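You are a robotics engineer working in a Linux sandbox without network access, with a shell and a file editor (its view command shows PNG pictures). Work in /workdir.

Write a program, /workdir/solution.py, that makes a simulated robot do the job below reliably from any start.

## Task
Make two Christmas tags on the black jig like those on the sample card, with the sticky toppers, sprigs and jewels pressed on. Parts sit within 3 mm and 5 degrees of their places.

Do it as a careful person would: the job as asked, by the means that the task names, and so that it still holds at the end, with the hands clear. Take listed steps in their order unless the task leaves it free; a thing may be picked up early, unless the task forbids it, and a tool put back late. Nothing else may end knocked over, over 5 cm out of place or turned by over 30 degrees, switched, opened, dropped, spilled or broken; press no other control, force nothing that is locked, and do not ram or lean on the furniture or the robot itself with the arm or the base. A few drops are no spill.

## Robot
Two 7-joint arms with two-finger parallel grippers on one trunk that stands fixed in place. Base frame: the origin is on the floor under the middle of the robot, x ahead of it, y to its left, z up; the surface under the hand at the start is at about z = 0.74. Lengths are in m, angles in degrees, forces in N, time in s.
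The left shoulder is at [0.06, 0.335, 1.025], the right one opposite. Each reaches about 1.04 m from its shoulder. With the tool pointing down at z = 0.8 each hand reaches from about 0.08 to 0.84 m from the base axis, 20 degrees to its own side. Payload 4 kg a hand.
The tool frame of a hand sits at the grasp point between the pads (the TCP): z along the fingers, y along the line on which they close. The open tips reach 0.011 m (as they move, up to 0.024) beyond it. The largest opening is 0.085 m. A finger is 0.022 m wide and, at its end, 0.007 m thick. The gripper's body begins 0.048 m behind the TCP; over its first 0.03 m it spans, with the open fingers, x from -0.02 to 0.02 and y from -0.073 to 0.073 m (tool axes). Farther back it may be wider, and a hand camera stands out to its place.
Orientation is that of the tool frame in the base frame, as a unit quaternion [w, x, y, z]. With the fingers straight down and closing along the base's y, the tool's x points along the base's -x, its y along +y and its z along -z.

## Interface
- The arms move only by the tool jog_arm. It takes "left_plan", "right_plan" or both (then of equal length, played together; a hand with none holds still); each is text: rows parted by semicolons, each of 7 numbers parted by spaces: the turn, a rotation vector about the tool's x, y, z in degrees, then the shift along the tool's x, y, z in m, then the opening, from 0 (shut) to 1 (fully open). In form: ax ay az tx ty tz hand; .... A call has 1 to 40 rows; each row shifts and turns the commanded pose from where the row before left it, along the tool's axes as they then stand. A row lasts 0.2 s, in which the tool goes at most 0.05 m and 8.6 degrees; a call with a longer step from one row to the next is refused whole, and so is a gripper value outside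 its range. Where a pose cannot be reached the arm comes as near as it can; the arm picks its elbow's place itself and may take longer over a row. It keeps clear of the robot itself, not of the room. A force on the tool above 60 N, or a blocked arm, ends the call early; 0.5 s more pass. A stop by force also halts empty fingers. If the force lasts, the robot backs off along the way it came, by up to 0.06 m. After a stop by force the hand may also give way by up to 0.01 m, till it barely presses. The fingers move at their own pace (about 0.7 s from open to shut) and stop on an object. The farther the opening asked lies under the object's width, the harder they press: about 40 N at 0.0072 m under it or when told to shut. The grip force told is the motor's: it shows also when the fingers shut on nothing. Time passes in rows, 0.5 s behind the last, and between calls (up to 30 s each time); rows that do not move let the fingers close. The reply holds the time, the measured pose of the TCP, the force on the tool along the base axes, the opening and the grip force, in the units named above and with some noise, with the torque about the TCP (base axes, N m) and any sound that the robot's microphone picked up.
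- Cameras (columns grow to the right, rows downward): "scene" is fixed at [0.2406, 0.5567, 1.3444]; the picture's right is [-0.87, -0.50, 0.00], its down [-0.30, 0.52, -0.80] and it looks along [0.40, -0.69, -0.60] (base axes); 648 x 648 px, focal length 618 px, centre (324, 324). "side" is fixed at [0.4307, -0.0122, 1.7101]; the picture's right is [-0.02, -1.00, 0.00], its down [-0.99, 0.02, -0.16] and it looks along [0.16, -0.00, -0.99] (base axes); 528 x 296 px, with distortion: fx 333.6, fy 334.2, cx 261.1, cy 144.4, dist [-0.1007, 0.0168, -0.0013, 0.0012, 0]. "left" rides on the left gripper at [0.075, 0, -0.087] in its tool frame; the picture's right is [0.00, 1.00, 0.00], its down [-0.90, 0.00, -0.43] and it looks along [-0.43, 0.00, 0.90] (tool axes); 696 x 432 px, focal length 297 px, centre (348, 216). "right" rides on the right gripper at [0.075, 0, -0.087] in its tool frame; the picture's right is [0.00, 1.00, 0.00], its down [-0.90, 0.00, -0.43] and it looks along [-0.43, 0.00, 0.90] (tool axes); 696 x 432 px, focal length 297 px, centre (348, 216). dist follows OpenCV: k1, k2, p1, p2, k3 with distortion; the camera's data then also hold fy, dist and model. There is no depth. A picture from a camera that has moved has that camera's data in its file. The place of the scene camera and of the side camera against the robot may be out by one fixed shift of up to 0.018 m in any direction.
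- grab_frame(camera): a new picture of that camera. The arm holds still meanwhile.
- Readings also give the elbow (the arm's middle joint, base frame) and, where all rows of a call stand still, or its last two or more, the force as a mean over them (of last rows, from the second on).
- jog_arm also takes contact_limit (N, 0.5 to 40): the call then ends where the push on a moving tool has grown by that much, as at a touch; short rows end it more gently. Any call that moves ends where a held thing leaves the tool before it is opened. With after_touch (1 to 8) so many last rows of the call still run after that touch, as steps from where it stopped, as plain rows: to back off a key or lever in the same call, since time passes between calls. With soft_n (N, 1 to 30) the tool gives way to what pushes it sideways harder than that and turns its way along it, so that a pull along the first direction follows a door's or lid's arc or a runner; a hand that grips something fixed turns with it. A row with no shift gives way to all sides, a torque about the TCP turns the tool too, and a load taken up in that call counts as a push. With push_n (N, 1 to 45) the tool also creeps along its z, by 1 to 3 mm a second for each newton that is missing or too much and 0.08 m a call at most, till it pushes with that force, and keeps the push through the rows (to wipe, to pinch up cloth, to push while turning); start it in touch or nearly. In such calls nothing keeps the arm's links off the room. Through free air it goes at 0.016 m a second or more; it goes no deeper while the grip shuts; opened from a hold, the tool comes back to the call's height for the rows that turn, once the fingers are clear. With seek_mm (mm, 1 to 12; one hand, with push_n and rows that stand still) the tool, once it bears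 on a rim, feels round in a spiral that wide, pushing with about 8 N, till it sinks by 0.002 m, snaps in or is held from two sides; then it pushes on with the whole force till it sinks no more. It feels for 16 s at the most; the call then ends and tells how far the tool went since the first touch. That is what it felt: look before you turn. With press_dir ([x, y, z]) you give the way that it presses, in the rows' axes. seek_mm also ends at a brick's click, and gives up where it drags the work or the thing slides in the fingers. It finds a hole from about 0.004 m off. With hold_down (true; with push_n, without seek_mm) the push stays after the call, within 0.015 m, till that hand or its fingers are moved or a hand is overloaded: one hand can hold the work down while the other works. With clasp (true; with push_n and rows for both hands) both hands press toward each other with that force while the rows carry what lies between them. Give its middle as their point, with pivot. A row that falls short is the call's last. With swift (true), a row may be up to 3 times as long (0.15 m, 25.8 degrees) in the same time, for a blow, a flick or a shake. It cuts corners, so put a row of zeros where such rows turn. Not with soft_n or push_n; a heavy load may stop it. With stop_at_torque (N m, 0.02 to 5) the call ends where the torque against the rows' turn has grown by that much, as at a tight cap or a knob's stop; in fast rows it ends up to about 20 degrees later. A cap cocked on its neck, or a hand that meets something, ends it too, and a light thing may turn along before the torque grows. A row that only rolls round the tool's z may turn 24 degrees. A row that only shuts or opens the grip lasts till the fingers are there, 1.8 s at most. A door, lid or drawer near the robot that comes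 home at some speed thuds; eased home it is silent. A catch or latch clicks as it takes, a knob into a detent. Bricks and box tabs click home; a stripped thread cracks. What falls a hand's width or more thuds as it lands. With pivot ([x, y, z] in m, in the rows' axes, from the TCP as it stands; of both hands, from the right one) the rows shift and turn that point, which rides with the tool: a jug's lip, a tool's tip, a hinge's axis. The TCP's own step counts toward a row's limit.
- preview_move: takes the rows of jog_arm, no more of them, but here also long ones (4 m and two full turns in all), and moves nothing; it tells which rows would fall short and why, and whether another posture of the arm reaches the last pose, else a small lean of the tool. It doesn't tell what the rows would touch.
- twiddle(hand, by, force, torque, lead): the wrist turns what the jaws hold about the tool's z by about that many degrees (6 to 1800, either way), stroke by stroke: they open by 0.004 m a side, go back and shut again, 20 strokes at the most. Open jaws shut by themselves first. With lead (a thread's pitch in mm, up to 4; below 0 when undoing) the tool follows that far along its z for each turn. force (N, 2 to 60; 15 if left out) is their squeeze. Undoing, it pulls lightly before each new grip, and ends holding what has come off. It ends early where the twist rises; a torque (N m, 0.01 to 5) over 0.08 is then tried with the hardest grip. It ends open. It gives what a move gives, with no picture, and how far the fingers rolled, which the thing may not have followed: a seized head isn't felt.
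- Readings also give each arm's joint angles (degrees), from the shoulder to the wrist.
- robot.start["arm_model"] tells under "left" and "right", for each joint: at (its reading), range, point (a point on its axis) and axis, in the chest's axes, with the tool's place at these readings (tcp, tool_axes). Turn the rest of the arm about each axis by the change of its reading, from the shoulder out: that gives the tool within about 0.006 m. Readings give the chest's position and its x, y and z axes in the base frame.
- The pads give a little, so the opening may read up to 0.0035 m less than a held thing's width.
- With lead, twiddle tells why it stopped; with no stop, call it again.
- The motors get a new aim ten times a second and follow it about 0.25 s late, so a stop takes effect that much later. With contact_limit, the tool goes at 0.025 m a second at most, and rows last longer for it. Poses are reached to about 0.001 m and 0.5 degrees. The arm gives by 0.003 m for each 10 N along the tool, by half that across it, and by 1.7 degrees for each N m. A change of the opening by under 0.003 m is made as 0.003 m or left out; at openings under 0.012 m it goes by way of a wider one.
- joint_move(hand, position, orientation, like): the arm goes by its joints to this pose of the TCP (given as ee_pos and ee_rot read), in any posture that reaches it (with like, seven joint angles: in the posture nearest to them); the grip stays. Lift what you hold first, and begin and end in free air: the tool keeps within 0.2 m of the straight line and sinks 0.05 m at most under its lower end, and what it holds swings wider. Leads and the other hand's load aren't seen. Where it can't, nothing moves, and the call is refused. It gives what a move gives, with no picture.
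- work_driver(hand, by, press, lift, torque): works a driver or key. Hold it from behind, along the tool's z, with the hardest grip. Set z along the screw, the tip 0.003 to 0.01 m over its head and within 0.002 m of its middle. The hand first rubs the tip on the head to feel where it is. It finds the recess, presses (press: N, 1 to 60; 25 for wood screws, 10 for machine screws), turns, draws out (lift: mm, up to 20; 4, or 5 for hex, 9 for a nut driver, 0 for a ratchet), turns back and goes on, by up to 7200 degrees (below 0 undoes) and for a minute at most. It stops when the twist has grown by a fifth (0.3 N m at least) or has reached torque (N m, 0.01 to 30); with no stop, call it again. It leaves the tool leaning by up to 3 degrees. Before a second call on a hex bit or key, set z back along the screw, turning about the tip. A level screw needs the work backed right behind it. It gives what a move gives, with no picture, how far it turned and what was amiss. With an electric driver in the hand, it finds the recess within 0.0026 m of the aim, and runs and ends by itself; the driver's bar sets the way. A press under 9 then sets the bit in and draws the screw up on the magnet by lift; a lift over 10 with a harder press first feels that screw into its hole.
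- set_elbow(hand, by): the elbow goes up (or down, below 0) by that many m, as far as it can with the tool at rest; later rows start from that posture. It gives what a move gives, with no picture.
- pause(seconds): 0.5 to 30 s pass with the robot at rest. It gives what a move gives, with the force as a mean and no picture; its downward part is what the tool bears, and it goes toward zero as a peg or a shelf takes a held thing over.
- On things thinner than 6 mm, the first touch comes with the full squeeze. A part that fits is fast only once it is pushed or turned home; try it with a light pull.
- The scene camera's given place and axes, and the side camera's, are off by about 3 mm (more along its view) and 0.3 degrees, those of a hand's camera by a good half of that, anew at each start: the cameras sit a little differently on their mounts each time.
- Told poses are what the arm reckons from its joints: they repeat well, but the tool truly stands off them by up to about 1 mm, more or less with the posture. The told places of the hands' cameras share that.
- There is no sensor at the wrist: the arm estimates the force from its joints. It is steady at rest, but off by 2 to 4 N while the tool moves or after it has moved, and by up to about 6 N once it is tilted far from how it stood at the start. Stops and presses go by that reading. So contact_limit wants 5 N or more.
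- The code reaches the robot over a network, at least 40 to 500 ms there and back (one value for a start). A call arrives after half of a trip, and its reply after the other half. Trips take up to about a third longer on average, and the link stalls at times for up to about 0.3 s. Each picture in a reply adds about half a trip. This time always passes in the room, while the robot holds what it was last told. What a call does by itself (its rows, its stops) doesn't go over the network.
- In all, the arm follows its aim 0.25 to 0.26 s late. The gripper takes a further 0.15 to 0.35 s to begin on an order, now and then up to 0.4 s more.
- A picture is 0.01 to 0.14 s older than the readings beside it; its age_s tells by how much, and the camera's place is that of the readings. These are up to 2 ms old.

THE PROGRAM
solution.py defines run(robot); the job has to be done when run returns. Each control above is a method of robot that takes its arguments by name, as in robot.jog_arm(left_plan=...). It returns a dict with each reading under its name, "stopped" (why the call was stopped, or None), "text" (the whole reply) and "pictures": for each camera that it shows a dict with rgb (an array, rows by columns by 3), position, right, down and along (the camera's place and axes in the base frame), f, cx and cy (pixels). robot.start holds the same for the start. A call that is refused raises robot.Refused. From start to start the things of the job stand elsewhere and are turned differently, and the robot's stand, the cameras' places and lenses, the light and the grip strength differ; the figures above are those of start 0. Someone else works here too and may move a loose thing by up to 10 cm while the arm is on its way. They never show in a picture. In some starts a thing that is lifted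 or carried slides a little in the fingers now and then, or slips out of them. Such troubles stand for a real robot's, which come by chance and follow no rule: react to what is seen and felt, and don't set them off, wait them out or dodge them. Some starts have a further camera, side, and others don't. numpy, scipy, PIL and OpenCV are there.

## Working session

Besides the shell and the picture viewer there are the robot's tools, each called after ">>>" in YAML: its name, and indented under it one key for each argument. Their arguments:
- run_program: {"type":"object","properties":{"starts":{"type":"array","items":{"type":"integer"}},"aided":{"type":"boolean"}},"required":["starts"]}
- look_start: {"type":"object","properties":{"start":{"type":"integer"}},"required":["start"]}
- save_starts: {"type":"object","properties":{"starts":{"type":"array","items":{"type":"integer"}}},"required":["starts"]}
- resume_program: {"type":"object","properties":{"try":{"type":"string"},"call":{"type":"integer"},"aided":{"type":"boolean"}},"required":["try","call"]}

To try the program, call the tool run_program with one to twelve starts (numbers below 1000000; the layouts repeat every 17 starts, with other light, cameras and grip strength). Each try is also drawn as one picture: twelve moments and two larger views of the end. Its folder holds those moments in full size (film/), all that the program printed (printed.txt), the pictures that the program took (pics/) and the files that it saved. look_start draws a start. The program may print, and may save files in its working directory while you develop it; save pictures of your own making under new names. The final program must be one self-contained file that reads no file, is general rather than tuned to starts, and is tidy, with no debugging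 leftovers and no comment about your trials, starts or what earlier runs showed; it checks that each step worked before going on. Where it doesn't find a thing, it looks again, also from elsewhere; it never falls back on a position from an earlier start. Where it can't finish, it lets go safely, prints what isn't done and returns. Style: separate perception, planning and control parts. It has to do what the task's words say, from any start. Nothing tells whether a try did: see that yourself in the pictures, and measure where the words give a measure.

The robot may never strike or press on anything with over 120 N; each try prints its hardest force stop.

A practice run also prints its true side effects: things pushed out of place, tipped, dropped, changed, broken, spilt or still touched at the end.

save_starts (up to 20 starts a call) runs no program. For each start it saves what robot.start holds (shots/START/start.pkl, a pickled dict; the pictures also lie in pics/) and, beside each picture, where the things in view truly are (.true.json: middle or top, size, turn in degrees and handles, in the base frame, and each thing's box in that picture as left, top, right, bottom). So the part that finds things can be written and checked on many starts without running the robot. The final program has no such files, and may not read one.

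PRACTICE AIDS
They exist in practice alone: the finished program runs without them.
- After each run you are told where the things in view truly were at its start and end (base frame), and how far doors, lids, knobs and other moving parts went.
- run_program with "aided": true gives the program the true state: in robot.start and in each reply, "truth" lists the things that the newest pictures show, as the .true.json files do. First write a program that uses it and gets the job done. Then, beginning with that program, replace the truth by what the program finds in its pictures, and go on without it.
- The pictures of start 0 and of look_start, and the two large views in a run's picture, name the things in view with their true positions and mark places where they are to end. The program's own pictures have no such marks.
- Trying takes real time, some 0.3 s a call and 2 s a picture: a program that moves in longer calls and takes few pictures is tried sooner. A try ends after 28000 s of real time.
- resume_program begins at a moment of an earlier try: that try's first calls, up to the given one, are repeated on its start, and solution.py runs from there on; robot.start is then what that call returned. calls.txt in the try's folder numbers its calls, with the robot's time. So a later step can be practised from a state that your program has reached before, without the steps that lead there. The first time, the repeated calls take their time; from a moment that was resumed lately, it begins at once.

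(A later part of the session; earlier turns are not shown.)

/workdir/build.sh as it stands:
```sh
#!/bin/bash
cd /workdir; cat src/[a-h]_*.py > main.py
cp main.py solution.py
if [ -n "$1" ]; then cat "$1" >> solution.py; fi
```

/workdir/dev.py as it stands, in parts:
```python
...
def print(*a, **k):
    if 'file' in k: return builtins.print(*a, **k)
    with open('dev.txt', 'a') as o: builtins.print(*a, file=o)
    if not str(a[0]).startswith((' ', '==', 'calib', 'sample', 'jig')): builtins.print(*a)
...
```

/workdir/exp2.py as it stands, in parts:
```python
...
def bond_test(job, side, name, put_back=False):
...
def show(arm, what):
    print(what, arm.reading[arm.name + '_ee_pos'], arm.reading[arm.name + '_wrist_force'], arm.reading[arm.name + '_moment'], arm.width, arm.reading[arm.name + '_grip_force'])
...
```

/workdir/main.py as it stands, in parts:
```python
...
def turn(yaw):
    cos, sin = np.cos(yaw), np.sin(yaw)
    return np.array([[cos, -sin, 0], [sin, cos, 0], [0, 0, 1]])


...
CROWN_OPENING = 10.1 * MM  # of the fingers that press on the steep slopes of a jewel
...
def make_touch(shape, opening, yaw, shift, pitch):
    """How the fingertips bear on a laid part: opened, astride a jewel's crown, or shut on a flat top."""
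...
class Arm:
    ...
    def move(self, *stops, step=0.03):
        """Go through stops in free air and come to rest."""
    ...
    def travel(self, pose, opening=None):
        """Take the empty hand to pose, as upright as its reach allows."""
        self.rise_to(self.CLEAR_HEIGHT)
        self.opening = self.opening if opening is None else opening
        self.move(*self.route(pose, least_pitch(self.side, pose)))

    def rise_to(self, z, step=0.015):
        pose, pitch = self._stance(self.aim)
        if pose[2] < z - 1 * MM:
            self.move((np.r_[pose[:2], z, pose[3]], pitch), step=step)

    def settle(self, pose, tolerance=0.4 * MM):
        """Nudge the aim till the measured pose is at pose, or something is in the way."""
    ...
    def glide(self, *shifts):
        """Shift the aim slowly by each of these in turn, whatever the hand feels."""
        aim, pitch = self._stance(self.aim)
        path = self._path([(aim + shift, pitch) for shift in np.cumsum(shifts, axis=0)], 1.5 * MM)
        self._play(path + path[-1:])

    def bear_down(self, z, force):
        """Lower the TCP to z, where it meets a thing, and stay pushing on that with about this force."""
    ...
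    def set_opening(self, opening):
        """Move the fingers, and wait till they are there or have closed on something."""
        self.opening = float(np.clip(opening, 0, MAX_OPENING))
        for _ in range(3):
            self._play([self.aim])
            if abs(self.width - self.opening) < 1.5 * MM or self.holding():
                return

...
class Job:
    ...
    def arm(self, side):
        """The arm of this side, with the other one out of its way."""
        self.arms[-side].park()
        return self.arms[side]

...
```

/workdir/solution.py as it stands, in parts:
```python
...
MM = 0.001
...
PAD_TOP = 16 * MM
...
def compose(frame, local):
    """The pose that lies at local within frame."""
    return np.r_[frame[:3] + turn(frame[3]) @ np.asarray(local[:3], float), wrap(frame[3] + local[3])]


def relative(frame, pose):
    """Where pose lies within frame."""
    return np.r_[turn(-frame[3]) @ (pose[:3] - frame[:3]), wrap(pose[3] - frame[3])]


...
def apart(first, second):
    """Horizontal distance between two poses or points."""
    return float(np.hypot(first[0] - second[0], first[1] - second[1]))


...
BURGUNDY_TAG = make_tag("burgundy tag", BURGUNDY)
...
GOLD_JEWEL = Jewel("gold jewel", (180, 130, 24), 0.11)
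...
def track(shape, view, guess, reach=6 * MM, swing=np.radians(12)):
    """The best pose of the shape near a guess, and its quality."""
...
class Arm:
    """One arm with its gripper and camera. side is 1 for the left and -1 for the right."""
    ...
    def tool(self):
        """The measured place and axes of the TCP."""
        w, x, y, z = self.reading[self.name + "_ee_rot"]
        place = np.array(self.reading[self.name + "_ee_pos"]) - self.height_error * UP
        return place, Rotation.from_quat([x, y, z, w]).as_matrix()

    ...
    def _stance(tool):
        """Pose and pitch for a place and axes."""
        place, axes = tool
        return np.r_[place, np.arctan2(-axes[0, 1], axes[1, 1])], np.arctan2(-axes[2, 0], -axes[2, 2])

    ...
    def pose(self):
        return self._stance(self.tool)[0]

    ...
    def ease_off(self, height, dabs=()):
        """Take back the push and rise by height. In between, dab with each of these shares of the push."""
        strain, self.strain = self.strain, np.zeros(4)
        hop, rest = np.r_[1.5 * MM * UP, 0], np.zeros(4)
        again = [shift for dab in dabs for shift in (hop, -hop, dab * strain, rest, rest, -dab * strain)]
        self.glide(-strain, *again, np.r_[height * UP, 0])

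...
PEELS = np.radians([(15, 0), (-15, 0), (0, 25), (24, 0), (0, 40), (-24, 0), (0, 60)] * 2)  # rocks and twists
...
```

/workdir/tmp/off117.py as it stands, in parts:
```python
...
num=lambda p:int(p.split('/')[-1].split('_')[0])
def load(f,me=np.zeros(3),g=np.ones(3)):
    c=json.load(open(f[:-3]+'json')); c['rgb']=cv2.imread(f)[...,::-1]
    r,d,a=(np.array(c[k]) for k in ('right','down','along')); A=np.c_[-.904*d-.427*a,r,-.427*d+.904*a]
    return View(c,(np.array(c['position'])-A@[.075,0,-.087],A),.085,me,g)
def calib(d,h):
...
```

>>> resume_program:
  try: "118_start126"
  call: 551
  aided: true

```text
start 126: the program ran to its end; ended at 1013 s after 32 calls; force stops 0; side effects: joy burgundy is still touched; picture: runs/121_start126/film.png
truly, at the start (base frame, m): thick rainbow tag middle [0.725, 0.205, 0.763], turned -89.0 degrees; white joy topper middle [0.575, 0.17, 0.765], turned -89.0 degrees; fir sprig middle [0.76, 0.134, 0.765], turned -89.0 degrees; berry sprig middle [0.706, 0.132, 0.765], turned -89.0 degrees; silver jewel middle [0.651, 0.131, 0.765], turned -89.0 degrees; thick burgundy tag middle [0.648, -0.244, 0.763], turned -90.0 degrees; gold joy topper middle [0.498, -0.212, 0.765], turned -90.0 degrees; gold jewel middle [0.682, -0.171, 0.765], turned -90.0 degrees; gold jewel middle [0.627, -0.171, 0.765], turned -90.0 degrees; gold jewel middle [0.572, -0.171, 0.765], turned -90.0 degrees; red album page middle [0.559, 0.33, 0.757], turned -90.0 degrees; gold album cover middle [0.645, 0.33, 0.757], turned -90.0 degrees; page rest middle [0.645, 0.33, 0.748], turned -90.0 degrees; rainbow trimmings board middle [0.66, 0.171, 0.751], turned -89.0 degrees; blue album page middle [0.731, 0.33, 0.757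], turned -90.0 degrees; album back middle [0.605, 0.51, 0.751], turned -90.0 degrees
truly, at the end (base frame, m): thick rainbow tag middle [0.4, 0.151, 0.741], turned -90.0 degrees; white joy topper middle [0.397, 0.151, 0.745], turned -90.0 degrees; fir sprig middle [0.431, 0.154, 0.744], turned -83.0 degrees; berry sprig middle [0.359, 0.16, 0.744], turned -90.0 degrees; silver jewel middle [0.368, 0.132, 0.745], turned -90.0 degrees; thick burgundy tag middle [0.632, -0.199, 0.946], turned -90.0 degrees; gold joy topper middle [0.628, -0.198, 0.943], turned -90.0 degrees; gold jewel middle [0.623, -0.215, 0.919], turned -90.0 degrees; gold jewel middle [0.621, -0.192, 0.907], turned -90.0 degrees; gold jewel middle [0.634, -0.183, 0.978], turned -90.0 degrees; burgundy trimmings board middle [0.583, -0.211, 0.751], turned -90.0 degrees; letter x block middle [0.625, -0.34, 0.752], turned -93.0 degrees; letter s block middle [0.545, -0.34, 0.752], turned -85.0 degrees; letter e block middle [0.705, -0.34, 0.752], turned -95.0 degrees; red album page middle [0.559, 0.33, 0.757], turned -90.0 degrees; red wedge middle [0.625, -0.405, 0.75], turned -90.0 degrees
FINAL thick rainbow tag z [0.756, 0.758] white jo 0.2/0, fir spri 0.4/-1, berry 0.7/0, silver j 1.6/1
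BONDS tilt 80 moved on the tag, mm: white jo 0.7, fir spri 1.3, berry sp 0.8, silver j 0.7
FINAL thick burgundy tag z [0.756, 0.758] gold joy 1.4/1, gold jew 1.6/1, gold jew 1.3/1, gold jew 2.1/0
BONDS tilt 80 moved on the tag, mm: gold joy 0.0, gold jew 0.2, gold jew 0.3, gold jew 0.2
```

```bash
cd /workdir && cp tmp/solution_v17.py solution.py; for r in 103 104 105 106 107 108 109 110; do d=$(ls -d runs/${r}_*); echo "== $d"; cut -c1-200 $d/printed.txt | tail -14; done; sed -n '/^def show/,$p' exp2.py | cut -c1-200; ls tmp/*.md tmp/*.txt 2>/dev/null
```

```text
== runs/103_start69
loaded [0.62, 0.0669, 0.7862] [1.9, 1.3, 3.7] [-0.01, 0.12, 0.17] 0.0 28.2
eased [0.6201, 0.0669, 0.7914] [0.2, 1.8, -0.9] [-0.08, 0.03, -0.03] 0.0099 0.1
BONDS tilt 80 moved on the tag, mm: white jo 1.2, fir spri 0.1, berry sp 99.0, silver j 99.0
== runs/104_start69
start [0.5918, 0.049, 0.7894] [0.7, 1.8, 0.2] [-0.05, 0.06, 0.06] 0.0099 0.1
glide -6.5 [0.5918, 0.0498, 0.785] [-0.2, 1.9, 2.4] [0.21, -0.15, 0.07] 0.0103 1.5
glide -2.4 [0.5918, 0.0498, 0.7847] [-0.5, 1.5, 4.8] [0.18, -0.12, 0.06] 0.0106 1.7
glide 6.3 [0.592, 0.0489, 0.7871] [-0.1, 1.6, -0.7] [0.09, 0.01, 0.04] 0.0099 0.1
glide 1.5 [0.5921, 0.0488, 0.7883] [0.2, 1.7, -0.9] [0.02, 0.11, -0.04] 0.0099 0.1
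glide -1.5 [0.592, 0.0488, 0.787] [0.5, 1.7, -0.2] [-0.06, 0.13, -0.08] 0.0099 0.0
glide -4.1 [0.5918, 0.0498, 0.7853] [1.0, 1.3, 2.0] [0.01, 0.03, 0.01] 0.0103 0.9
glide 4.1 [0.5917, 0.0498, 0.7874] [-0.3, 1.8, -0.8] [-0.01, 0.0, 0.05] 0.0099 0.0
glide 4.5 [0.5919, 0.0497, 0.7917] [-0.9, 2.4, -0.2] [-0.1, -0.15, 0.04] 0.0099 0.2
BONDS tilt 80 moved on the tag, mm: white jo 99.0, fir spri 0.7, berry sp 99.0, silver j 0.6
== runs/105_start69
start [0.5918, 0.049, 0.7894] [0.7, 1.8, 0.2] [-0.05, 0.06, 0.06] 0.0099 0.1
glide -6.5 [0.5918, 0.0498, 0.785] [-0.2, 1.9, 2.4] [0.21, -0.15, 0.07] 0.0103 1.5
glide -2.4 [0.5918, 0.0498, 0.7847] [-0.5, 1.5, 4.8] [0.18, -0.12, 0.06] 0.0106 1.7
glide 10.8 [0.5919, 0.0496, 0.7923] [1.1, 1.8, -1.1] [0.04, 0.12, 0.01] 0.0099 0.0
BONDS tilt 80 moved on the tag, mm: white jo 99.0, fir spri 0.4, berry sp 99.0, silver j 0.9
== runs/106_start69
start [0.5918, 0.049, 0.7894] [0.7, 1.8, 0.2] [-0.05, 0.06, 0.06] 0.0099 0.1
glide -6.5 [0.5918, 0.0498, 0.785] [-0.2, 1.9, 2.4] [0.21, -0.15, 0.07] 0.0103 1.5
glide -2.4 [0.5918, 0.0498, 0.7847] [-0.5, 1.5, 4.8] [0.18, -0.12, 0.06] 0.0106 1.7
glide 10.8 [0.5917, 0.049, 0.7915] [1.5, 0.8, -0.9] [0.18, 0.31, 0.06] 0.0099 0.0
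BONDS tilt 80 moved on the tag, mm: white jo 99.0, fir spri 0.6, berry sp 99.0, silver j 0.6
== runs/107_start69
start [0.5926, 0.0497, 0.7917] [1.1, 0.7, -1.5] [0.23, 0.22, 0.01] 0.0099 0.2
BONDS tilt 81 moved on the tag, mm: white jo 99.0, fir spri 0.5, berry sp 99.0, silver j 99.0
== runs/108_start69
near [0.5915, 0.0494, 0.7879] [1.4, 1.0, -1.2] [0.09, 0.2, 0.12] 0.0099 0.2
dab [0.5918, 0.049, 0.7854] [-0.1, 1.6, 2.4] [-0.01, 0.05, 0.03] 0.0103 0.9
up [0.5917, 0.0494, 0.7908] [0.7, 2.3, -0.4] [-0.07, 0.09, -0.08] 0.0099 0.1
BONDS tilt 80 moved on the tag, mm: white jo 99.0, fir spri 0.4, berry sp 99.0, silver j 0.5
== runs/109_start69
near [0.5915, 0.0494, 0.7879] [1.4, 1.0, -1.2] [0.09, 0.2, 0.12] 0.0099 0.2
dab [0.5917, 0.0491, 0.7855] [0.3, 1.3, 0.5] [0.03, 0.0, -0.01] 0.0099 0.6
up [0.5919, 0.0492, 0.7913] [0.5, 2.0, -0.5] [-0.03, 0.09, 0.01] 0.0099 0.1
BONDS tilt 80 moved on the tag, mm: white jo 99.0, fir spri 0.5, berry sp 99.0, silver j 0.7
== runs/110_start69
near [0.5915, 0.0494, 0.7879] [1.4, 1.0, -1.2] [0.09, 0.2, 0.12] 0.0099 0.2
up [0.5914, 0.0493, 0.7921] [0.7, 1.3, -0.1] [0.05, 0.16, 0.06] 0.0099 0.1
BONDS tilt 80 moved on the tag, mm: white jo 99.0, fir spri 0.5, berry sp 99.0, silver j 0.7
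def show(arm, what):
    print(what, arm.reading[arm.name + '_ee_pos'], arm.reading[arm.name + '_wrist_force'], arm.reading[arm.name + '_moment'], arm.width, arm.reading[arm.name + '_grip_force'])
VARIANT = 6.9
def run(robot):
    job = Job(robot); arm = job.arms[1]; arm.opening = CROWN_OPENING
    arm.glide([-.0006, 0, -3 * MM, 0]); show(arm, 'near')
    arm.glide([0, 0, -(VARIANT - 3) * MM, 0], np.zeros(4), np.zeros(4), [0, 0, VARIANT * MM, 0]); show(arm, 'up')
    bond_test(job, 1, 'thick rainbow')
```

```bash
cd /workdir && for d in runs/0*; do n=$(grep -ci "bond\|stuck\|loose\|glue" $d/printed.txt 2>/dev/null); if [ "$n" -gt 0 ]; then echo "== $d: $(grep -c 'apart' $d/printed.txt) apart, $(grep -c clung $d/printed.txt) clung"; grep -i "bond\|stuck\|loose\|glue" $d/printed.txt | sed 's/moved on the tag, mm://' | cut -c1-130 | head -4; fi; done | awk '/^==/{h=$0;printf "\n%s",h;next}{ if ($0 ~ /[0-9][0-9]\.[0-9]| [3-9]\.[0-9]/ || $0 !~ /^BONDS tilt/) printf " | %s",$0; else printf " | ok"}' | cut -c1-330
```

```text
== runs/011_start4: 0 apart, 0 clung | 2 0 0 0 18 (572.9 -166.6 786.2 0.3) [-6.3, -2.5, 17.0] z 787.6 788.7 ([0.572, -0.167], [0.76, 0.765], 1, [0.576, -0.167]) STUCK | 20 8 3 0 25 (580.9 -163.7 786.4 -0.1) [-7.5, -2.0, 23.3] z 786.9 789.8 ([0.572, -0.168], [0.758, 0.767], 4, [0.576, -0.167]) STUCK | 28 -12 -5 0 25 (561.4 -171.4
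== runs/012_start1: 0 apart, 0 clung | gold jewel on the burgundy tag: it is stuck on out of place
== runs/012_start3: 0 apart, 0 clung | gold jewel on the burgundy tag: it is stuck on out of place | silver jewel on the rainbow tag: it is stuck on out of place
== runs/019_start1: 0 apart, 0 clung |     stuck, s, off, t = press(i * 3 // n, depth, opening, dy); print(s, end=' ')
== runs/020_start1: 0 apart, 0 clung | STUCK [-0.2  0.9] 656 -4 z763-770 t4 call 31
== runs/022_start1: 0 apart, 0 clung | BONDS thick burgundy tag tilt 80 kept 1 of 4 [('gold jewel', 33)] | BONDS thick rainbow tag tilt 80 kept 4 of 4 []
== runs/022_start3: 0 apart, 0 clung | BONDS thick burgundy tag tilt 80 kept 3 of 4 [('gold joy topper', 5), ('gold jewel', 42), ('gold jewel', 35)] | BONDS thick rainbow tag tilt 80 kept 3 of 4 [('white joy topper', 5), ('fir sprig', 31), ('berry sprig', 40)]
== runs/026_start1: 0 apart, 0 clung | depth 0 dwell 10 back 0.5 F [ 0. -0.  0.] clear 1.3 1.3 BOND 0.1 | depth 1.5 dwell 10 back 0.5 F [-0.9 -0.4  3.6] clear 1.8 1.6 BOND 12.7 | depth 2.5 dwell 10 back 0.5 F [ 0.  -0.7  3.5] clear 1.8 1.5 BOND 6.7 | depth 4 dwell 10 back 0.5 F [-0.4 -1.   4.4] clear 1.8 1.6 BOND 0.0
== runs/027_start1: 0 apart, 0 clung | ('rows', 4) F [ 0.5 -1.4  5.4] clear 1.7 1.7 BOND 10.2 | ('rows', 9) F [-3.  -2.9 11.5] clear 2.1 2.0 BOND 9.2 | ('limit', 13) F [-0.8 -0.5  0.8] clear 1.6 1.5 BOND 0.0 | ('limit', 6) F [0.  0.  0.4] clear 1.4 1.5 BOND 7.7
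== runs/030_start3: 0 apart, 0 clung |    gold jewel F [-1.8 -1.4 10.4] STUCK |    gold joy F [-2. -1. 14.] STUCK |    white joy F [-3.6  3.1 11.3] STUCK |    fir sprig F [-6.6  3.3 18.5] STUCK
== runs/031_start3: 0 apart, 0 clung | gold j 2/9 z-1.8 w45.9 STUCK | white  4/10 z-1.6 w46.2; fir sp 6/8 z-1.6 w46.9; berry 3/9 z-2.0 w47.3; silver 3/10 z-1.8 w46.9 STUCK
== runs/032_start3: 0 apart, 0 clung | gold j 6.8 z-0.5; gold j 5.6 z-0.6 STUCK
== runs/033_start3: 0 apart, 0 clung | gold j 1/11 z-0.8 d0 STUCK | white  1/11 z-0.9 d1; fir sp 4/10 z-0.9 d1; berry 2/13 z-1.0 d2; silver 2/10 z-0.8 d1 STUCK
== runs/035_start3: 0 apart, 0 clung | 4 gold j 14 STUCK(tag z763 t2) d0/0 -> gold j 7 STUCK(tag z763 t3) d1/1 -> gold j 6 STUCK(tag z758 t0) d1/4 -> gold j 6 STUCK(tag  | 14 gold j 14 STUCK(tag z763 t3) d0/0 -> gold j 8 STUCK(tag z762 t2) d0/0 -> gold j 8 STUCK(tag z762 t2) d0/0 -> gold j 5 STUCK(tag | 1 white  16 STUCK(tag z76
== runs/036_start3: 0 apart, 0 clung | 3 gold jew 16 STUCK(z761 t5 tag z763 t5) d1/1 -> gold jew 6 d1/1 | 7 gold jew 15 STUCK(z761 t3 tag z763 t3) d1/0 -> gold jew 8 STUCK(z761 t13 tag z758 t0) d0/-2 -> gold jew 8 STUCK(z761 t14 tag z75 | 10 silver j 16 STUCK(z761 t3 tag z763 t3) d2/-1 -> silver j 4 d1/-1 | 12 silver j 14 STUCK(
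== runs/037_start3: 0 apart, 0 clung | 9 gold joy 0 STUCK(z762 t0 tag z762 t0) d0/1 -> gold joy 0 d1/0 | 27 gold jew 0 STUCK(z762 t0 tag z758 t0) d1/0 -> gold jew 0 STUCK(z760 t12 tag z758 t0) d1/-8 -> gold jew 0 STUCK(z762 t3 tag z764 | 56 gold jew 0 STUCK(z761 t2 tag z763 t3) d1/-2 -> gold jew 0 STUCK(z762 t3 tag z763 t3) d1/-
== runs/038_start3: 0 apart, 0 clung | 17 gold jew 0 STUCK(z762 t4 tag z763 t4) d0/0 -> open F[0.1 0.3 0.2] STUCK(z758 t8 tag z758 t0 d8) -> STUCK(z758 t24 tag z758 t0 d | 20 gold jew 0 STUCK(z761 t5 tag z764 t5) d1/0 -> slide 2.2/-0.6 4.6/0.2 6.1/0.2 8.0/0.5 10.7/0.5 free(z759 t1 tag z758 t0 d10) ->  | 30 gold jew 0 STUCK(z762 
== runs/039_start10: 0 apart, 0 clung | ok | ok
== runs/039_start5: 0 apart, 0 clung | ok | ok
== runs/039_start6: 0 apart, 0 clung | ok | ok
== runs/039_start7: 0 apart, 0 clung | ok | ok
== runs/039_start8: 0 apart, 0 clung | ok | ok
== runs/039_start9: 0 apart, 0 clung | ok | ok
== runs/041_start13: 0 apart, 0 clung | ok
== runs/041_start5: 0 apart, 0 clung | ok | ok
== runs/041_start7: 0 apart, 0 clung | ok | ok
== runs/041_start8: 0 apart, 0 clung | ok | ok
== runs/047_start5: 0 apart, 0 clung | stuck at 0 0 [((0.01, 'trig', 'stuck'), 1)]
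== runs/048_start5: 0 apart, 0 clung | stuck at 4 0 [((0.0085, '', ''), 3), ((0.009000000000000001, '', ''), 1), ((0.009000000000000001, 'trig', ''), 2), ((0.00900000000
== runs/050_start5: 0 apart, 0 clung | stuck at 0 2 [((0.010400000000000001, '', ''), 2), ((0.010400000000000001, '', 'stuck'), 1)]
== runs/051_start5: 0 apart, 0 clung | stuck at 21 2 [((0.0083, '', ''), 44), ((0.0083, '', 'stuck'), 1), ((0.0101, '', ''), 21)]
== runs/054_start17: 0 apart, 2 clung | ok | ok
== runs/054_start18: 0 apart, 0 clung | ok | ok
== runs/054_start19: 0 apart, 1 clung | ok | ok
== runs/054_start20: 0 apart, 1 clung | ok | ok
== runs/054_start21: 0 apart, 0 clung | ok | ok
== runs/054_start22: 0 apart, 0 clung | ok | ok
== runs/054_start23: 0 apart, 0 clung | ok | ok
== runs/054_start26: 0 apart, 1 clung | ok | ok
== runs/065_start27: 0 apart, 1 clung | ok | ok
== runs/065_start29: 0 apart, 1 clung | ok | ok
== runs/065_start30: 0 apart, 2 clung | ok | BONDS test broke off: it slipped from the fingers | ok
== runs/078_start1: 0 apart, 0 clung | ok | ok
== runs/078_start10: 0 apart, 2 clung | ok | ok
== runs/078_start13: 0 apart, 3 clung | ok | ok | BONDS test broke off: it slipped from the fingers
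== runs/078_start27: 0 apart, 1 clung | BONDS test broke off: it slipped from the fingers | ok
== runs/078_start30: 0 apart, 1 clung | ok | ok
== runs/078_start4: 0 apart, 0 clung | ok | ok
== runs/079_start13: 0 apart, 0 clung | 0 hard20 STUCK 644 -49 z764 tilt 5 yaw 17 [-0.6, 0.6, 16.9] [-0.6, 0.6, 16.9] (646.4 -51.7 795.7 120.5) call 5 | 7 make STUCK 644 -49 z763 tilt 4 yaw 16 [-1.2, 1.4, 8.3] [-1.2, 1.4, 8.3] (643.7 -49.3 794.5 120.5) call 43 | 8 rock-15e0 STUCK 644 -50 z764 tilt 15 yaw 17 [-0.1, 1.8, 10.1] [0.
== runs/081_start13: 0 apart, 0 clung | ok
== runs/082_start13: 0 apart, 0 clung | ok | BONDS test broke off: it slipped from the fingers
== runs/083_start34: 0 apart, 0 clung | ok | ok
== runs/083_start36: 0 apart, 1 clung | ok | ok
== runs/083_start37: 0 apart, 3 clung | ok | ok
== runs/083_start39: 0 apart, 0 clung | BONDS test broke off: it slipped from the fingers | ok
== runs/083_start40: 0 apart, 0 clung | ok | ok
== runs/083_start41: 0 apart, 2 clung | ok | ok
== runs/083_start42: 0 apart, 2 clung | ok | ok
== runs/083_start43: 0 apart, 0 clung | ok | ok
== runs/083_start45: 0 apart, 0 clung | ok | BONDS test broke off: it slipped from the fingers | ok
== runs/083_start47: 0 apart, 0 clung | ok | ok
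== runs/084_start36: 0 apart, 0 clung | ok
== runs/085_start36: 0 apart, 2 clung | ok | ok | ok | ok
== runs/086_start36: 0 apart, 21 clung | ok | ok | ok | ok
== runs/087_start36: 0 apart, 5 clung | ok | ok | ok | ok
== runs/088_start49: 0 apart, 5 clung | ok | ok
== runs/088_start52: 0 apart, 2 clung | ok | ok
== runs/088_start55: 0 apart, 0 clung | ok | ok
== runs/088_start56: 0 apart, 3 clung | ok | ok | BONDS test broke off: it slipped from the fingers
== runs/088_start59: 0 apart, 13 clung | ok | ok
== runs/088_start61: 0 apart, 6 clung | ok | ok
== runs/088_start64: 0 apart, 2 clung | ok | ok
== runs/088_start65: 0 apart, 0 clung | ok | ok
== runs/089_start36: 0 apart, 24 clung | ok | ok | ok | ok
== runs/090_start36: 5 apart, 2 clung | ok | ok | ok | ok
== runs/093_start70: 0 apart, 0 clung | ok | BONDS test broke off: it slipped from the fingers | ok
== runs/094_start66: 0 apart, 0 clung | ok | ok
== runs/095_start67: 0 apart, 0 clung | ok | ok
== runs/096_start81: 0 apart, 0 clung | ok | ok
== runs/097_start69: 0 apart, 0 clung | BONDS tilt 80  white jo 1.2, fir spri 0.5, berry sp 0.3, silver j 99.0 | ok
== runs/098_start68: 0 apart, 0 clung | ok | ok
== runs/099_start72: 0 apart, 0 clung | ok | ok
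```

```bash
cd /workdir && for r in 036 037 038 048 049 050 051 052 053; do d=$(ls -d runs/${r}_* | head -1); echo "== $d lines $(wc -l < $d/printed.txt) stuck $(grep -ci stuck $d/printed.txt)"; tail -2 $d/printed.txt | cut -c1-420; done; sed -n '/experiment/,$p' runs/037_start3/solution.py | cut -c1-190 | tail -32; cat > tmp/o5.py <<'E'
import sys; sys.path.insert(0,'/workdir/tmp')
from off117 import *
np.set_printoptions(linewidth=200,suppress=True,precision=1)
d='runs/118_start135'; fs,k,me,g,jig=calib(d,'right'); t=compose(jig,[0,-.043,PAD_TOP,0]); tag=BURGUNDY_TAG
for f in fs[-34:]:
    v=load(f,me,g); st=Arm._stance(v.tool); r=relative(t,st[0])*[1e3,1e3,1e3,57.3]; s=f'{num(f)} hand {r} pitch {np.degrees(st[1]):.0f}'
    if abs(v.tool[0][2]-.825)<.005 and apart(v.tool[0],t)<.07:
        tp,q=track(tag,v,t,reach=.003,swing=.05)
        s+=' tag %s'%(relative(t,tp)*[1e3,1e3,1e3,57.3])+' '.join(str(relative(tp,track(GOLD_JEWEL,v,compose(tp,[x*MM,y*MM,2*MM,0]))[0])[:2]*1e3-(x,y)) for x,y in ((-41,6),(-29,-17),(31,14)))
    print(s)
E
OMP_NUM_THREADS=1 ./py tmp/o5.py
```

```text
== runs/036_start3 lines 8 stuck 5
presses 18
KEPT 4 of 4 lost []
== runs/037_start3 lines 13 stuck 9
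presses 50
KEPT 4 of 4 lost []
== runs/038_start3 lines 10 stuck 8
23 silver j 0 STUCK(z761 t4 tag z763 t4) d1/0 -> slide 1.5/-2.2 3.8/-2.0 6.5/-1.6 8.0/-3.6 10.0/-2.8 STUCK(z758 t6 tag z758 t0 d10) -> STUCK(z762 t0 tag z758 t0 d10) -> S -> f
presses 24
== runs/048_start5 lines 1 stuck 1
stuck at 4 0 [((0.0085, '', ''), 3), ((0.009000000000000001, '', ''), 1), ((0.009000000000000001, 'trig', ''), 2), ((0.009000000000000001, 'trig', 'stuck'), 1), ((0.0095, 'trig', ''), 3), ((0.01, '', ''), 3)]
== runs/049_start5 lines 8 stuck 0
r 14 7.5>6.7 8.0>7.6 8.3>7.6 8.6>8.9 8.9>8.1 9.2>10.0 9.6>10.0 10.0>10.0 10.4>10.0 10.8>10.8 11.2>10.8
r 30 7.5>8.1 8.0>8.4 8.3>8.9 8.6>9.7 8.9>9.2 9.2>8.4 9.6>8.9 10.0>9.7 10.4>10.5 10.8>10.5 11.2>11.6
== runs/050_start5 lines 1 stuck 1
stuck at 0 2 [((0.010400000000000001, '', ''), 2), ((0.010400000000000001, '', 'stuck'), 1)]
== runs/051_start5 lines 1 stuck 1
stuck at 21 2 [((0.0083, '', ''), 44), ((0.0083, '', 'stuck'), 1), ((0.0101, '', ''), 21)]
== runs/052_start5 lines 7 stuck 0
open (495.5 -36.1 794.1 0.2) w 10.0 g 0.0 jewel 496 -38 z760-772 t24 tag 524 -18 z756-758 t0 
up5 (495.5 -36.3 799.0 0.2) w 10.0 g 0.1 jewel 496 -39 z765-778 t25 tag 524 -18 z756-758 t0 
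== runs/053_start5 lines 3 stuck 0
shut (495.6 -35.8 789.9 0.0) w 0.0 g 19.1 jewel 496 -33 z758-764 t0 tag 524 -19 z756-758 t0 
rock 15 (489.2 -36.3 792.2 0.3) w 0.0 g 19.6 jewel 496 -33 z758-764 t0 tag 524 -19 z756-758 t0 
269 hand [ 17.    5.3  69.7 -90.3] pitch 0 tag [ 1.2 -0.2  0.  -0.4][3.1 4.9] [ 3.1 -4.1] [ 1.4 -0.3]
271 hand [  38.9 -148.   135.   -90.3] pitch 0
275 hand [  72.4 -163.4   73.3    2.1] pitch 0
277 hand [  70.  -108.8   51.4    2.3] pitch 0
288 hand [-40.7   7.6  39.7  -0.7] pitch 0
294 hand [-40.3   8.1  28.6  -1.2] pitch 0
298 hand [11.7  4.1 70.3 -0.1] pitch 0 tag [ 1.2 -0.2  0.  -0.9][0.8 1.2] [ 2.1 -4.6] [1.5 0.7]
300 hand [  40.6 -147.9  134.2  -90. ] pitch -0
303 hand [112.9 -51.3  73.2  11.2] pitch -0
306 hand [ 123.5 -105.    51.4   11.2] pitch 0
312 hand [-30.5 -16.6  39.4   8.2] pitch 0
323 hand [-30.4 -16.5  28.8   8.2] pitch 0
328 hand [17.4 -8.6 70.  -0.2] pitch 0 tag [ 1.1 -0.4  0.  -1. ][0.8 1.3] [0.7 0.3] [1.3 1. ]
444 hand [-28.9 -15.8  69.4  13.7] pitch -0 tag [0.9 0.7 0.  0.8][1.2 1.9] [0.  0.4] [-7.8 -8.2]
448 hand [-29.8 -15.4  32.4  14.2] pitch 0
450 hand [-29.7 -15.9  36.6  14.2] pitch -0
452 hand [-28.6 -15.7  69.1  13.7] pitch 0 tag [-0.7  0.8  0.   1. ][1.3 2. ] [0.2 0.6] [ 4.2 -6.1]
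455 hand [16.9 -7.2 72.6 -0.6] pitch -0 tag [-0.7  0.3  0.  -0.8][1.1 1.3] [0.7 0.2] [1.4 0.9]
458 hand [-37.4   9.1  69.5  13.9] pitch 0 tag [-0.9  0.3  0.  -1.1][1.3 1.3] [1.1 0.3] [2.3 0.9]
463 hand [-39.5   8.8  30.7  14. ] pitch 0
465 hand [-39.8   9.7  37.1  14. ] pitch 0
468 hand [-39.1   9.8  66.8  13.9] pitch 0 tag [-0.7  0.5  0.  -0.7][0.7 1.9] [0.9 0.3] [2.4 1. ]
471 hand [10.3  4.1 69.6 -0.1] pitch 0 tag [-0.6  0.5  0.  -0.1][1.2 2. ] [0.6 0.2] [1.6 0.4]
473 hand [-20.1   2.8  70.1 -90.1] pitch -0 tag [-0.7  0.7  0.   0. ][0.1 1.1] [ 0.2 -0.9] [ 1.6 -0.4]
476 hand [ 34.   12.7  66.  -75.7] pitch 0 tag [-0.2  0.8  0.  -0.1][-0.4  1. ] [-0.  -1.2] [ 1.4 -0.3]
480 hand [ 32.6  13.5  30.4 -75.2] pitch 0
482 hand [ 32.9  13.5  35.6 -75.2] pitch 0
484 hand [ 32.7  13.2  66.7 -75.2] pitch 0 tag [-0.6 -0.4  0.   0.8][-0.7  0.8] [-0.1 -1.4] [ 1.6 -0.3]
488 hand [46.9  7.6 70.  -0.3] pitch 0 tag [ 0.1 -0.4  0.   0.8][-0.5  2.1] [-0.1  0.1] [1.4 0.5]
491 hand [-1.1  1.2 67.2 -1.1] pitch 0 tag [-0.2 -0.4  0.   0.7][-0.1  1.9] [0.4 0.2] [-6.6  5.4]
498 hand [-3.1  1.4 32.1 -0.1] pitch 0
500 hand [-3.9  1.1 36.5 -0.1] pitch 0
502 hand [-2.6  0.9 67.5 -0.1] pitch 0 tag [-0.4 -0.4  0.   0.4][0.3 1.9] [0.7 0.1] [-6.8  5.6]
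505 hand [29.2 -0.3 69.9 -0.1] pitch 0 tag [-0.3 -0.7  0.   0.2][-0.2  1.8] [0.6 0.1] [1.3 1. ]
```

```bash
cd /workdir && (sed -n '1,/^def show/p' exp3.py; cat <<'E'
    print(what, arm.reading[arm.name + '_ee_pos'], arm.reading[arm.name + '_wrist_force'], arm.width)
VARIANT = 'open'
def run(robot):
    job = Job(robot); arm = job.arm(-1)
    arm.travel(np.array([.62, -.118, .85, 0]), 0)
    jewels = lambda: sorted([t['centre'] for t in robot.grab_frame(camera='right')['truth'] if 'gold jewel' in t['name']])
    js = jewels(); print(js)
    for c, sign in zip(js, (-1, 1, -1)):
        p = np.r_[c[:2], .758, 0]; touch = make_touch(GOLD_JEWEL, CROWN_OPENING, .24, 0, 0); tcp = compose(p, touch.pose)
        arm.rise_to(.81); arm.set_opening(0); arm.opening = CROWN_OPENING; arm.move((tcp + [0, 0, .025, 0], 0)); arm.move((tcp + [0, 0, .0045, 0], 0), step=.01); arm.settle(tcp + [0, 0, .0025, 0])
        arm.bear_down(tcp[2], 5.5); show(arm, 'loaded')
        side = np.r_[turn(.24) @ [0, sign * .0025, 0], 0]; strain, arm.strain = arm.strain, np.zeros(4); rest = np.zeros(4)
        if VARIANT == 'open':
            arm.glide(-.4 * strain + side, rest, rest); show(arm, 'shifted')
            arm.set_opening(.0156); show(arm, 'opened'); arm.glide([0, 0, .007, 0])
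        else:
            arm.glide(-.4 * strain); arm.glide(-.6 * strain + side, [0, 0, .005, 0])
        show(arm, 'up')
    arm.travel(np.array([.62, -.118, .85, 0]), 0); print(jewels())
    bond_test(job, -1, 'thick burgundy')
E
) > exp4.py && ./build.sh exp4.py && ./py -c "import solution"
```

```text
(no output)
```

>>> resume_program:
  try: "118_start135"
  call: 457
  aided: true

```text
start 135: the program ran to its end; ended at 983 s after 53 calls; force stops 0; side effects: joy burgundy is still touched; picture: runs/122_start135/film.png
truly, at the start (base frame, m): thick rainbow tag middle [0.714, 0.159, 0.763], turned -89.0 degrees; white joy topper middle [0.565, 0.124, 0.765], turned -89.0 degrees; fir sprig middle [0.75, 0.088, 0.765], turned -89.0 degrees; berry sprig middle [0.695, 0.086, 0.765], turned -89.0 degrees; silver jewel middle [0.64, 0.085, 0.765], turned -89.0 degrees; thick burgundy tag middle [0.721, -0.297, 0.763], turned -87.0 degrees; gold joy topper middle [0.569, -0.274, 0.765], turned -87.0 degrees; gold jewel middle [0.751, -0.223, 0.765], turned -87.0 degrees; gold jewel middle [0.697, -0.226, 0.765], turned -87.0 degrees; gold jewel middle [0.642, -0.229, 0.765], turned -87.0 degrees; red album page middle [0.609, 0.28, 0.757], turned -90.0 degrees; rainbow trimmings board middle [0.65, 0.125, 0.751], turned -89.0 degrees; gold album cover middle [0.695, 0.28, 0.757], turned -90.0 degrees; page rest middle [0.695, 0.28, 0.748], turned -90.0 degrees; blue album page middle [0.781, 0.28, 0.757], turned -90.0 degrees; album back middle [0.655, 0.46, 0.751], turned -90.0 degrees
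truly, at the end (base frame, m): thick rainbow tag middle [0.624, -0.031, 0.757], turned -90.0 degrees; white joy topper middle [0.62, -0.031, 0.761], turned -90.0 degrees; fir sprig middle [0.655, -0.028, 0.76], turned -82.0 degrees; berry sprig middle [0.583, -0.023, 0.76], turned -90.0 degrees; thick burgundy tag middle [0.632, -0.2, 0.948], turned -90.0 degrees; gold joy topper middle [0.628, -0.199, 0.945], turned -90.0 degrees; gold jewel middle [0.623, -0.217, 0.92], turned -90.0 degrees; gold jewel middle [0.621, -0.193, 0.908], turned -90.0 degrees; gold jewel middle [0.632, -0.185, 0.971], turned -88.0 degrees; burgundy trimmings board middle [0.654, -0.268, 0.751], turned -87.0 degrees; letter s block middle [0.595, -0.39, 0.752], turned -85.0 degrees; letter x block middle [0.675, -0.39, 0.752], turned -93.0 degrees; sample card middle [0.785, -0.075, 0.745], turned -90.0 degrees; letter e block middle [0.755, -0.39, 0.752], turned -95.0 degrees; red album page middle [0.609, 0.28, 0.757], turned -90.0 degrees; letter a block middle [0.755, -0.455, 0.752], turned -92.0 degrees
[[0.583, -0.111, 0.761], [0.596, -0.135, 0.761], [0.656, -0.103, 0.761]]
loaded [0.5826, -0.1114, 0.7852] [1.0, 1.1, 6.3] 0.0108
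shifted [0.5826, -0.1116, 0.7852] [1.0, 2.5, 3.4] 0.0108
opened [0.5822, -0.1136, 0.7831] [-0.1, 1.8, 0.5] 0.0157
up [0.5824, -0.1133, 0.7913] [-0.8, 0.2, 1.7] 0.0157
loaded [0.5955, -0.1351, 0.7856] [1.5, 0.9, 5.6] 0.0104
shifted [0.5949, -0.1335, 0.7854] [2.1, -1.9, 4.2] 0.0104
opened [0.5939, -0.133, 0.7839] [0.8, 0.6, 1.6] 0.0151
up [0.5939, -0.1327, 0.7915] [0.3, 0.9, 1.2] 0.0151
loaded [0.6557, -0.1034, 0.7856] [1.2, 1.3, 5.2] 0.0104
shifted [0.6554, -0.1044, 0.7856] [1.5, 3.8, 3.2] 0.0104
opened [0.6555, -0.1063, 0.7849] [-1.7, 1.8, 3.1] 0.0151
up [0.6564, -0.1062, 0.7918] [0.4, 0.2, 0.5] 0.0151
[[0.583, -0.111, 0.761], [0.595, -0.135, 0.761], [0.657, -0.105, 0.761]]
BONDS tilt 80 moved on the tag, mm: gold joy 0.8, gold jew 1.0, gold jew 1.1, gold jew 10.3
```

```bash
cd /workdir && (sed -n '1,/^def show/p' exp3.py; cat <<'E'
    print(what, arm.reading[arm.name + '_ee_pos'], arm.reading[arm.name + '_wrist_force'], arm.width)
def run(robot):
    job = Job(robot); arm = job.arm(-1); rng = np.random.default_rng(1)
    arm.travel(np.array([.62, -.118, .85, 0]), 0)
    jewels = lambda r: sorted([t['centre'] for t in r['truth'] if 'gold jewel' in t['name']])
    js = jewels(robot.grab_frame(camera='right')); print(js); rest = np.zeros(4); n = s = 0
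    for k in range(3):
        c = js[k]
        touch = make_touch(GOLD_JEWEL, 0, .24, 0, 0); tcp = compose(np.r_[c[:2], .758, 0], touch.pose)
        arm.rise_to(.80); arm.move((tcp + [0, 0, .012, 0], 0)); arm.move((tcp + [0, 0, .0045, 0], 0), step=.01); arm.settle(tcp + [0, 0, .0035, 0])
        for i in range(18):
            j = np.r_[rng.normal(0, .0005, 2), 0, 0]
            arm.glide(j + [0, 0, -.0055, 0], rest); F = arm.upward_force; z = arm.pose[2] - tcp[2]
            arm.glide([0, 0, .002, 0], [0, 0, .0035, 0] - j); n += 1
            now = min(jewels(arm.reading), key=lambda q: apart(q, c))
            print('%.1f/%.1f' % (F - arm.upward_force, z * 1e3), end=' ')
            if now[2] > .7615:
                s += 1; print('STUCK', now)
                for rock, twist in PEELS:
                    arm.move((tcp + [0, 0, .0015, 0], 0), step=.004); arm.bear_down(tcp[2], 9)
                    arm.rock(rock, .003) if rock else arm.twist(twist, tcp)
                    arm.ease_off(.0045)
                    if min(jewels(arm.reading), key=lambda q: apart(q, c))[2] < .7615: break
                arm.move((tcp + [0, 0, .008, 0], 0), step=.01); arm.settle(tcp + [0, 0, .0035, 0])
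        print(jewels(arm.reading))
    print('dabs', n, 'stuck', s)
    arm.travel(np.array([.62, -.118, .85, 0]), 0); print(jewels(robot.grab_frame(camera='right')))
    bond_test(job, -1, 'thick burgundy')
E
) > exp4.py && ./build.sh exp4.py && ./py -c "import solution"; grep -n "truth" runs/079_start13/solution.py | head -5 | cut -c1-200
```

```text
2116:_STATE = {'n': 0, 'truth': None, 'tag': '', 'calls': 0, 'arms': {}}
2119:    c = [t for t in _STATE['truth'] or [] if _NAMES.get(shape.name, '#') in t['name']]
2121:def _truth(shape, pose):
2136:            if k == 'grab_frame': _STATE['truth'] = r.get('truth')
2154:    pickle.dump(dict(picture=small, tool=self.tool, width=self.width, mount=self.mount_error, gains=self.gains, truth=_STATE['truth'], who=who, task=_STATE['tag'], side=self.side, call=_STATE['ca
```

>>> resume_program:
  try: "118_start135"
  call: 457
  aided: true

```text
start 135: the program ran to its end; ended at 1227 s after 168 calls; force stops 0; side effects: joy burgundy is still touched; picture: runs/123_start135/film.png
truly, at the start (base frame, m): thick rainbow tag middle [0.714, 0.159, 0.763], turned -89.0 degrees; white joy topper middle [0.565, 0.124, 0.765], turned -89.0 degrees; fir sprig middle [0.75, 0.088, 0.765], turned -89.0 degrees; berry sprig middle [0.695, 0.086, 0.765], turned -89.0 degrees; silver jewel middle [0.64, 0.085, 0.765], turned -89.0 degrees; thick burgundy tag middle [0.721, -0.297, 0.763], turned -87.0 degrees; gold joy topper middle [0.569, -0.274, 0.765], turned -87.0 degrees; gold jewel middle [0.751, -0.223, 0.765], turned -87.0 degrees; gold jewel middle [0.697, -0.226, 0.765], turned -87.0 degrees; gold jewel middle [0.642, -0.229, 0.765], turned -87.0 degrees; red album page middle [0.609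, 0.28, 0.757], turned -90.0 degrees; rainbow trimmings board middle [0.65, 0.125, 0.751], turned -89.0 degrees; gold album cover middle [0.695, 0.28, 0.757], turned -90.0 degrees; page rest middle [0.695, 0.28, 0.748], turned -90.0 degrees; blue album page middle [0.781, 0.28, 0.757], turned -90.0 degrees; album back middle [0.655, 0.46, 0.751], turned -90.0 degrees
truly, at the end (base frame, m): thick rainbow tag middle [0.624, -0.031, 0.757], turned -90.0 degrees; white joy topper middle [0.62, -0.031, 0.761], turned -90.0 degrees; fir sprig middle [0.655, -0.028, 0.76], turned -82.0 degrees; berry sprig middle [0.583, -0.023, 0.76], turned -90.0 degrees; thick burgundy tag middle [0.634, -0.2, 0.948], turned -90.0 degrees; gold joy topper middle [0.63, -0.199, 0.945], turned -90.0 degrees; gold jewel middle [0.625, -0.217, 0.92], turned -90.0 degrees; gold jewel middle [0.622, -0.192, 0.907], turned -89.0 degrees; gold jewel middle [0.635, -0.186, 0.981], turned -90.0 degrees; burgundy trimmings board middle [0.654, -0.268, 0.751], turned -87.0 degrees; letter s block middle [0.595, -0.39, 0.752], turned -85.0 degrees; letter x block middle [0.675, -0.39, 0.752], turned -93.0 degrees; sample card middle [0.785, -0.075, 0.745], turned -90.0 degrees; letter e block middle [0.755, -0.39, 0.752], turned -95.0 degrees; red album page middle [0.609, 0.28, 0.757], turned -90.0 degrees; letter a block middle [0.755, -0.455, 0.752], turned -92.0 degrees
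[[0.583, -0.111, 0.761], [0.596, -0.135, 0.761], [0.656, -0.103, 0.761]]
3.7/-0.2 4.0/0.0 4.4/-0.4 3.6/-0.3 4.1/-0.3 3.8/0.0 5.0/-0.2 3.6/-0.2 3.5/-0.1 3.8/-0.3 2.7/-0.3 STUCK [0.583, -0.111, 0.764]
3.3/-0.2 2.5/-0.2 4.2/-0.2 5.0/-0.2 2.9/-0.2 4.9/0.0 3.3/-0.4 [[0.583, -0.11, 0.761], [0.597, -0.135, 0.761], [0.658, -0.103, 0.761]]
2.4/-0.1 4.6/-0.2 2.4/-0.2 STUCK [0.597, -0.135, 0.765]
4.3/-0.1 3.7/-0.1 2.9/-0.2 5.7/-0.4 6.1/-0.3 4.1/-0.2 3.1/-0.3 3.6/-0.3 2.0/-0.2 3.8/-0.2 3.6/-0.2 5.2/-0.2 3.0/0.0 2.8/-0.2 3.6/-0.3 [[0.582, -0.111, 0.761], [0.596, -0.135, 0.761], [0.657, -0.104, 0.761]]
4.7/-0.3 3.0/-0.2 2.5/-0.1 5.7/-0.2 2.2/-0.2 3.8/-0.1 4.2/0.0 4.3/-0.3 4.1/-0.1 2.6/-0.1 2.4/-0.2 4.1/-0.2 2.4/-0.2 3.7/-0.1 3.1/-0.1 3.5/-0.2 5.0/-0.2 2.4/-0.2 [[0.582, -0.111, 0.761], [0.595, -0.135, 0.761], [0.656, -0.104, 0.761]]
dabs 54 stuck 2
[[0.582, -0.111, 0.761], [0.595, -0.135, 0.761], [0.656, -0.104, 0.761]]
BONDS tilt 80 moved on the tag, mm: gold joy 0.8, gold jew 1.1, gold jew 0.6, gold jew 1.2
```

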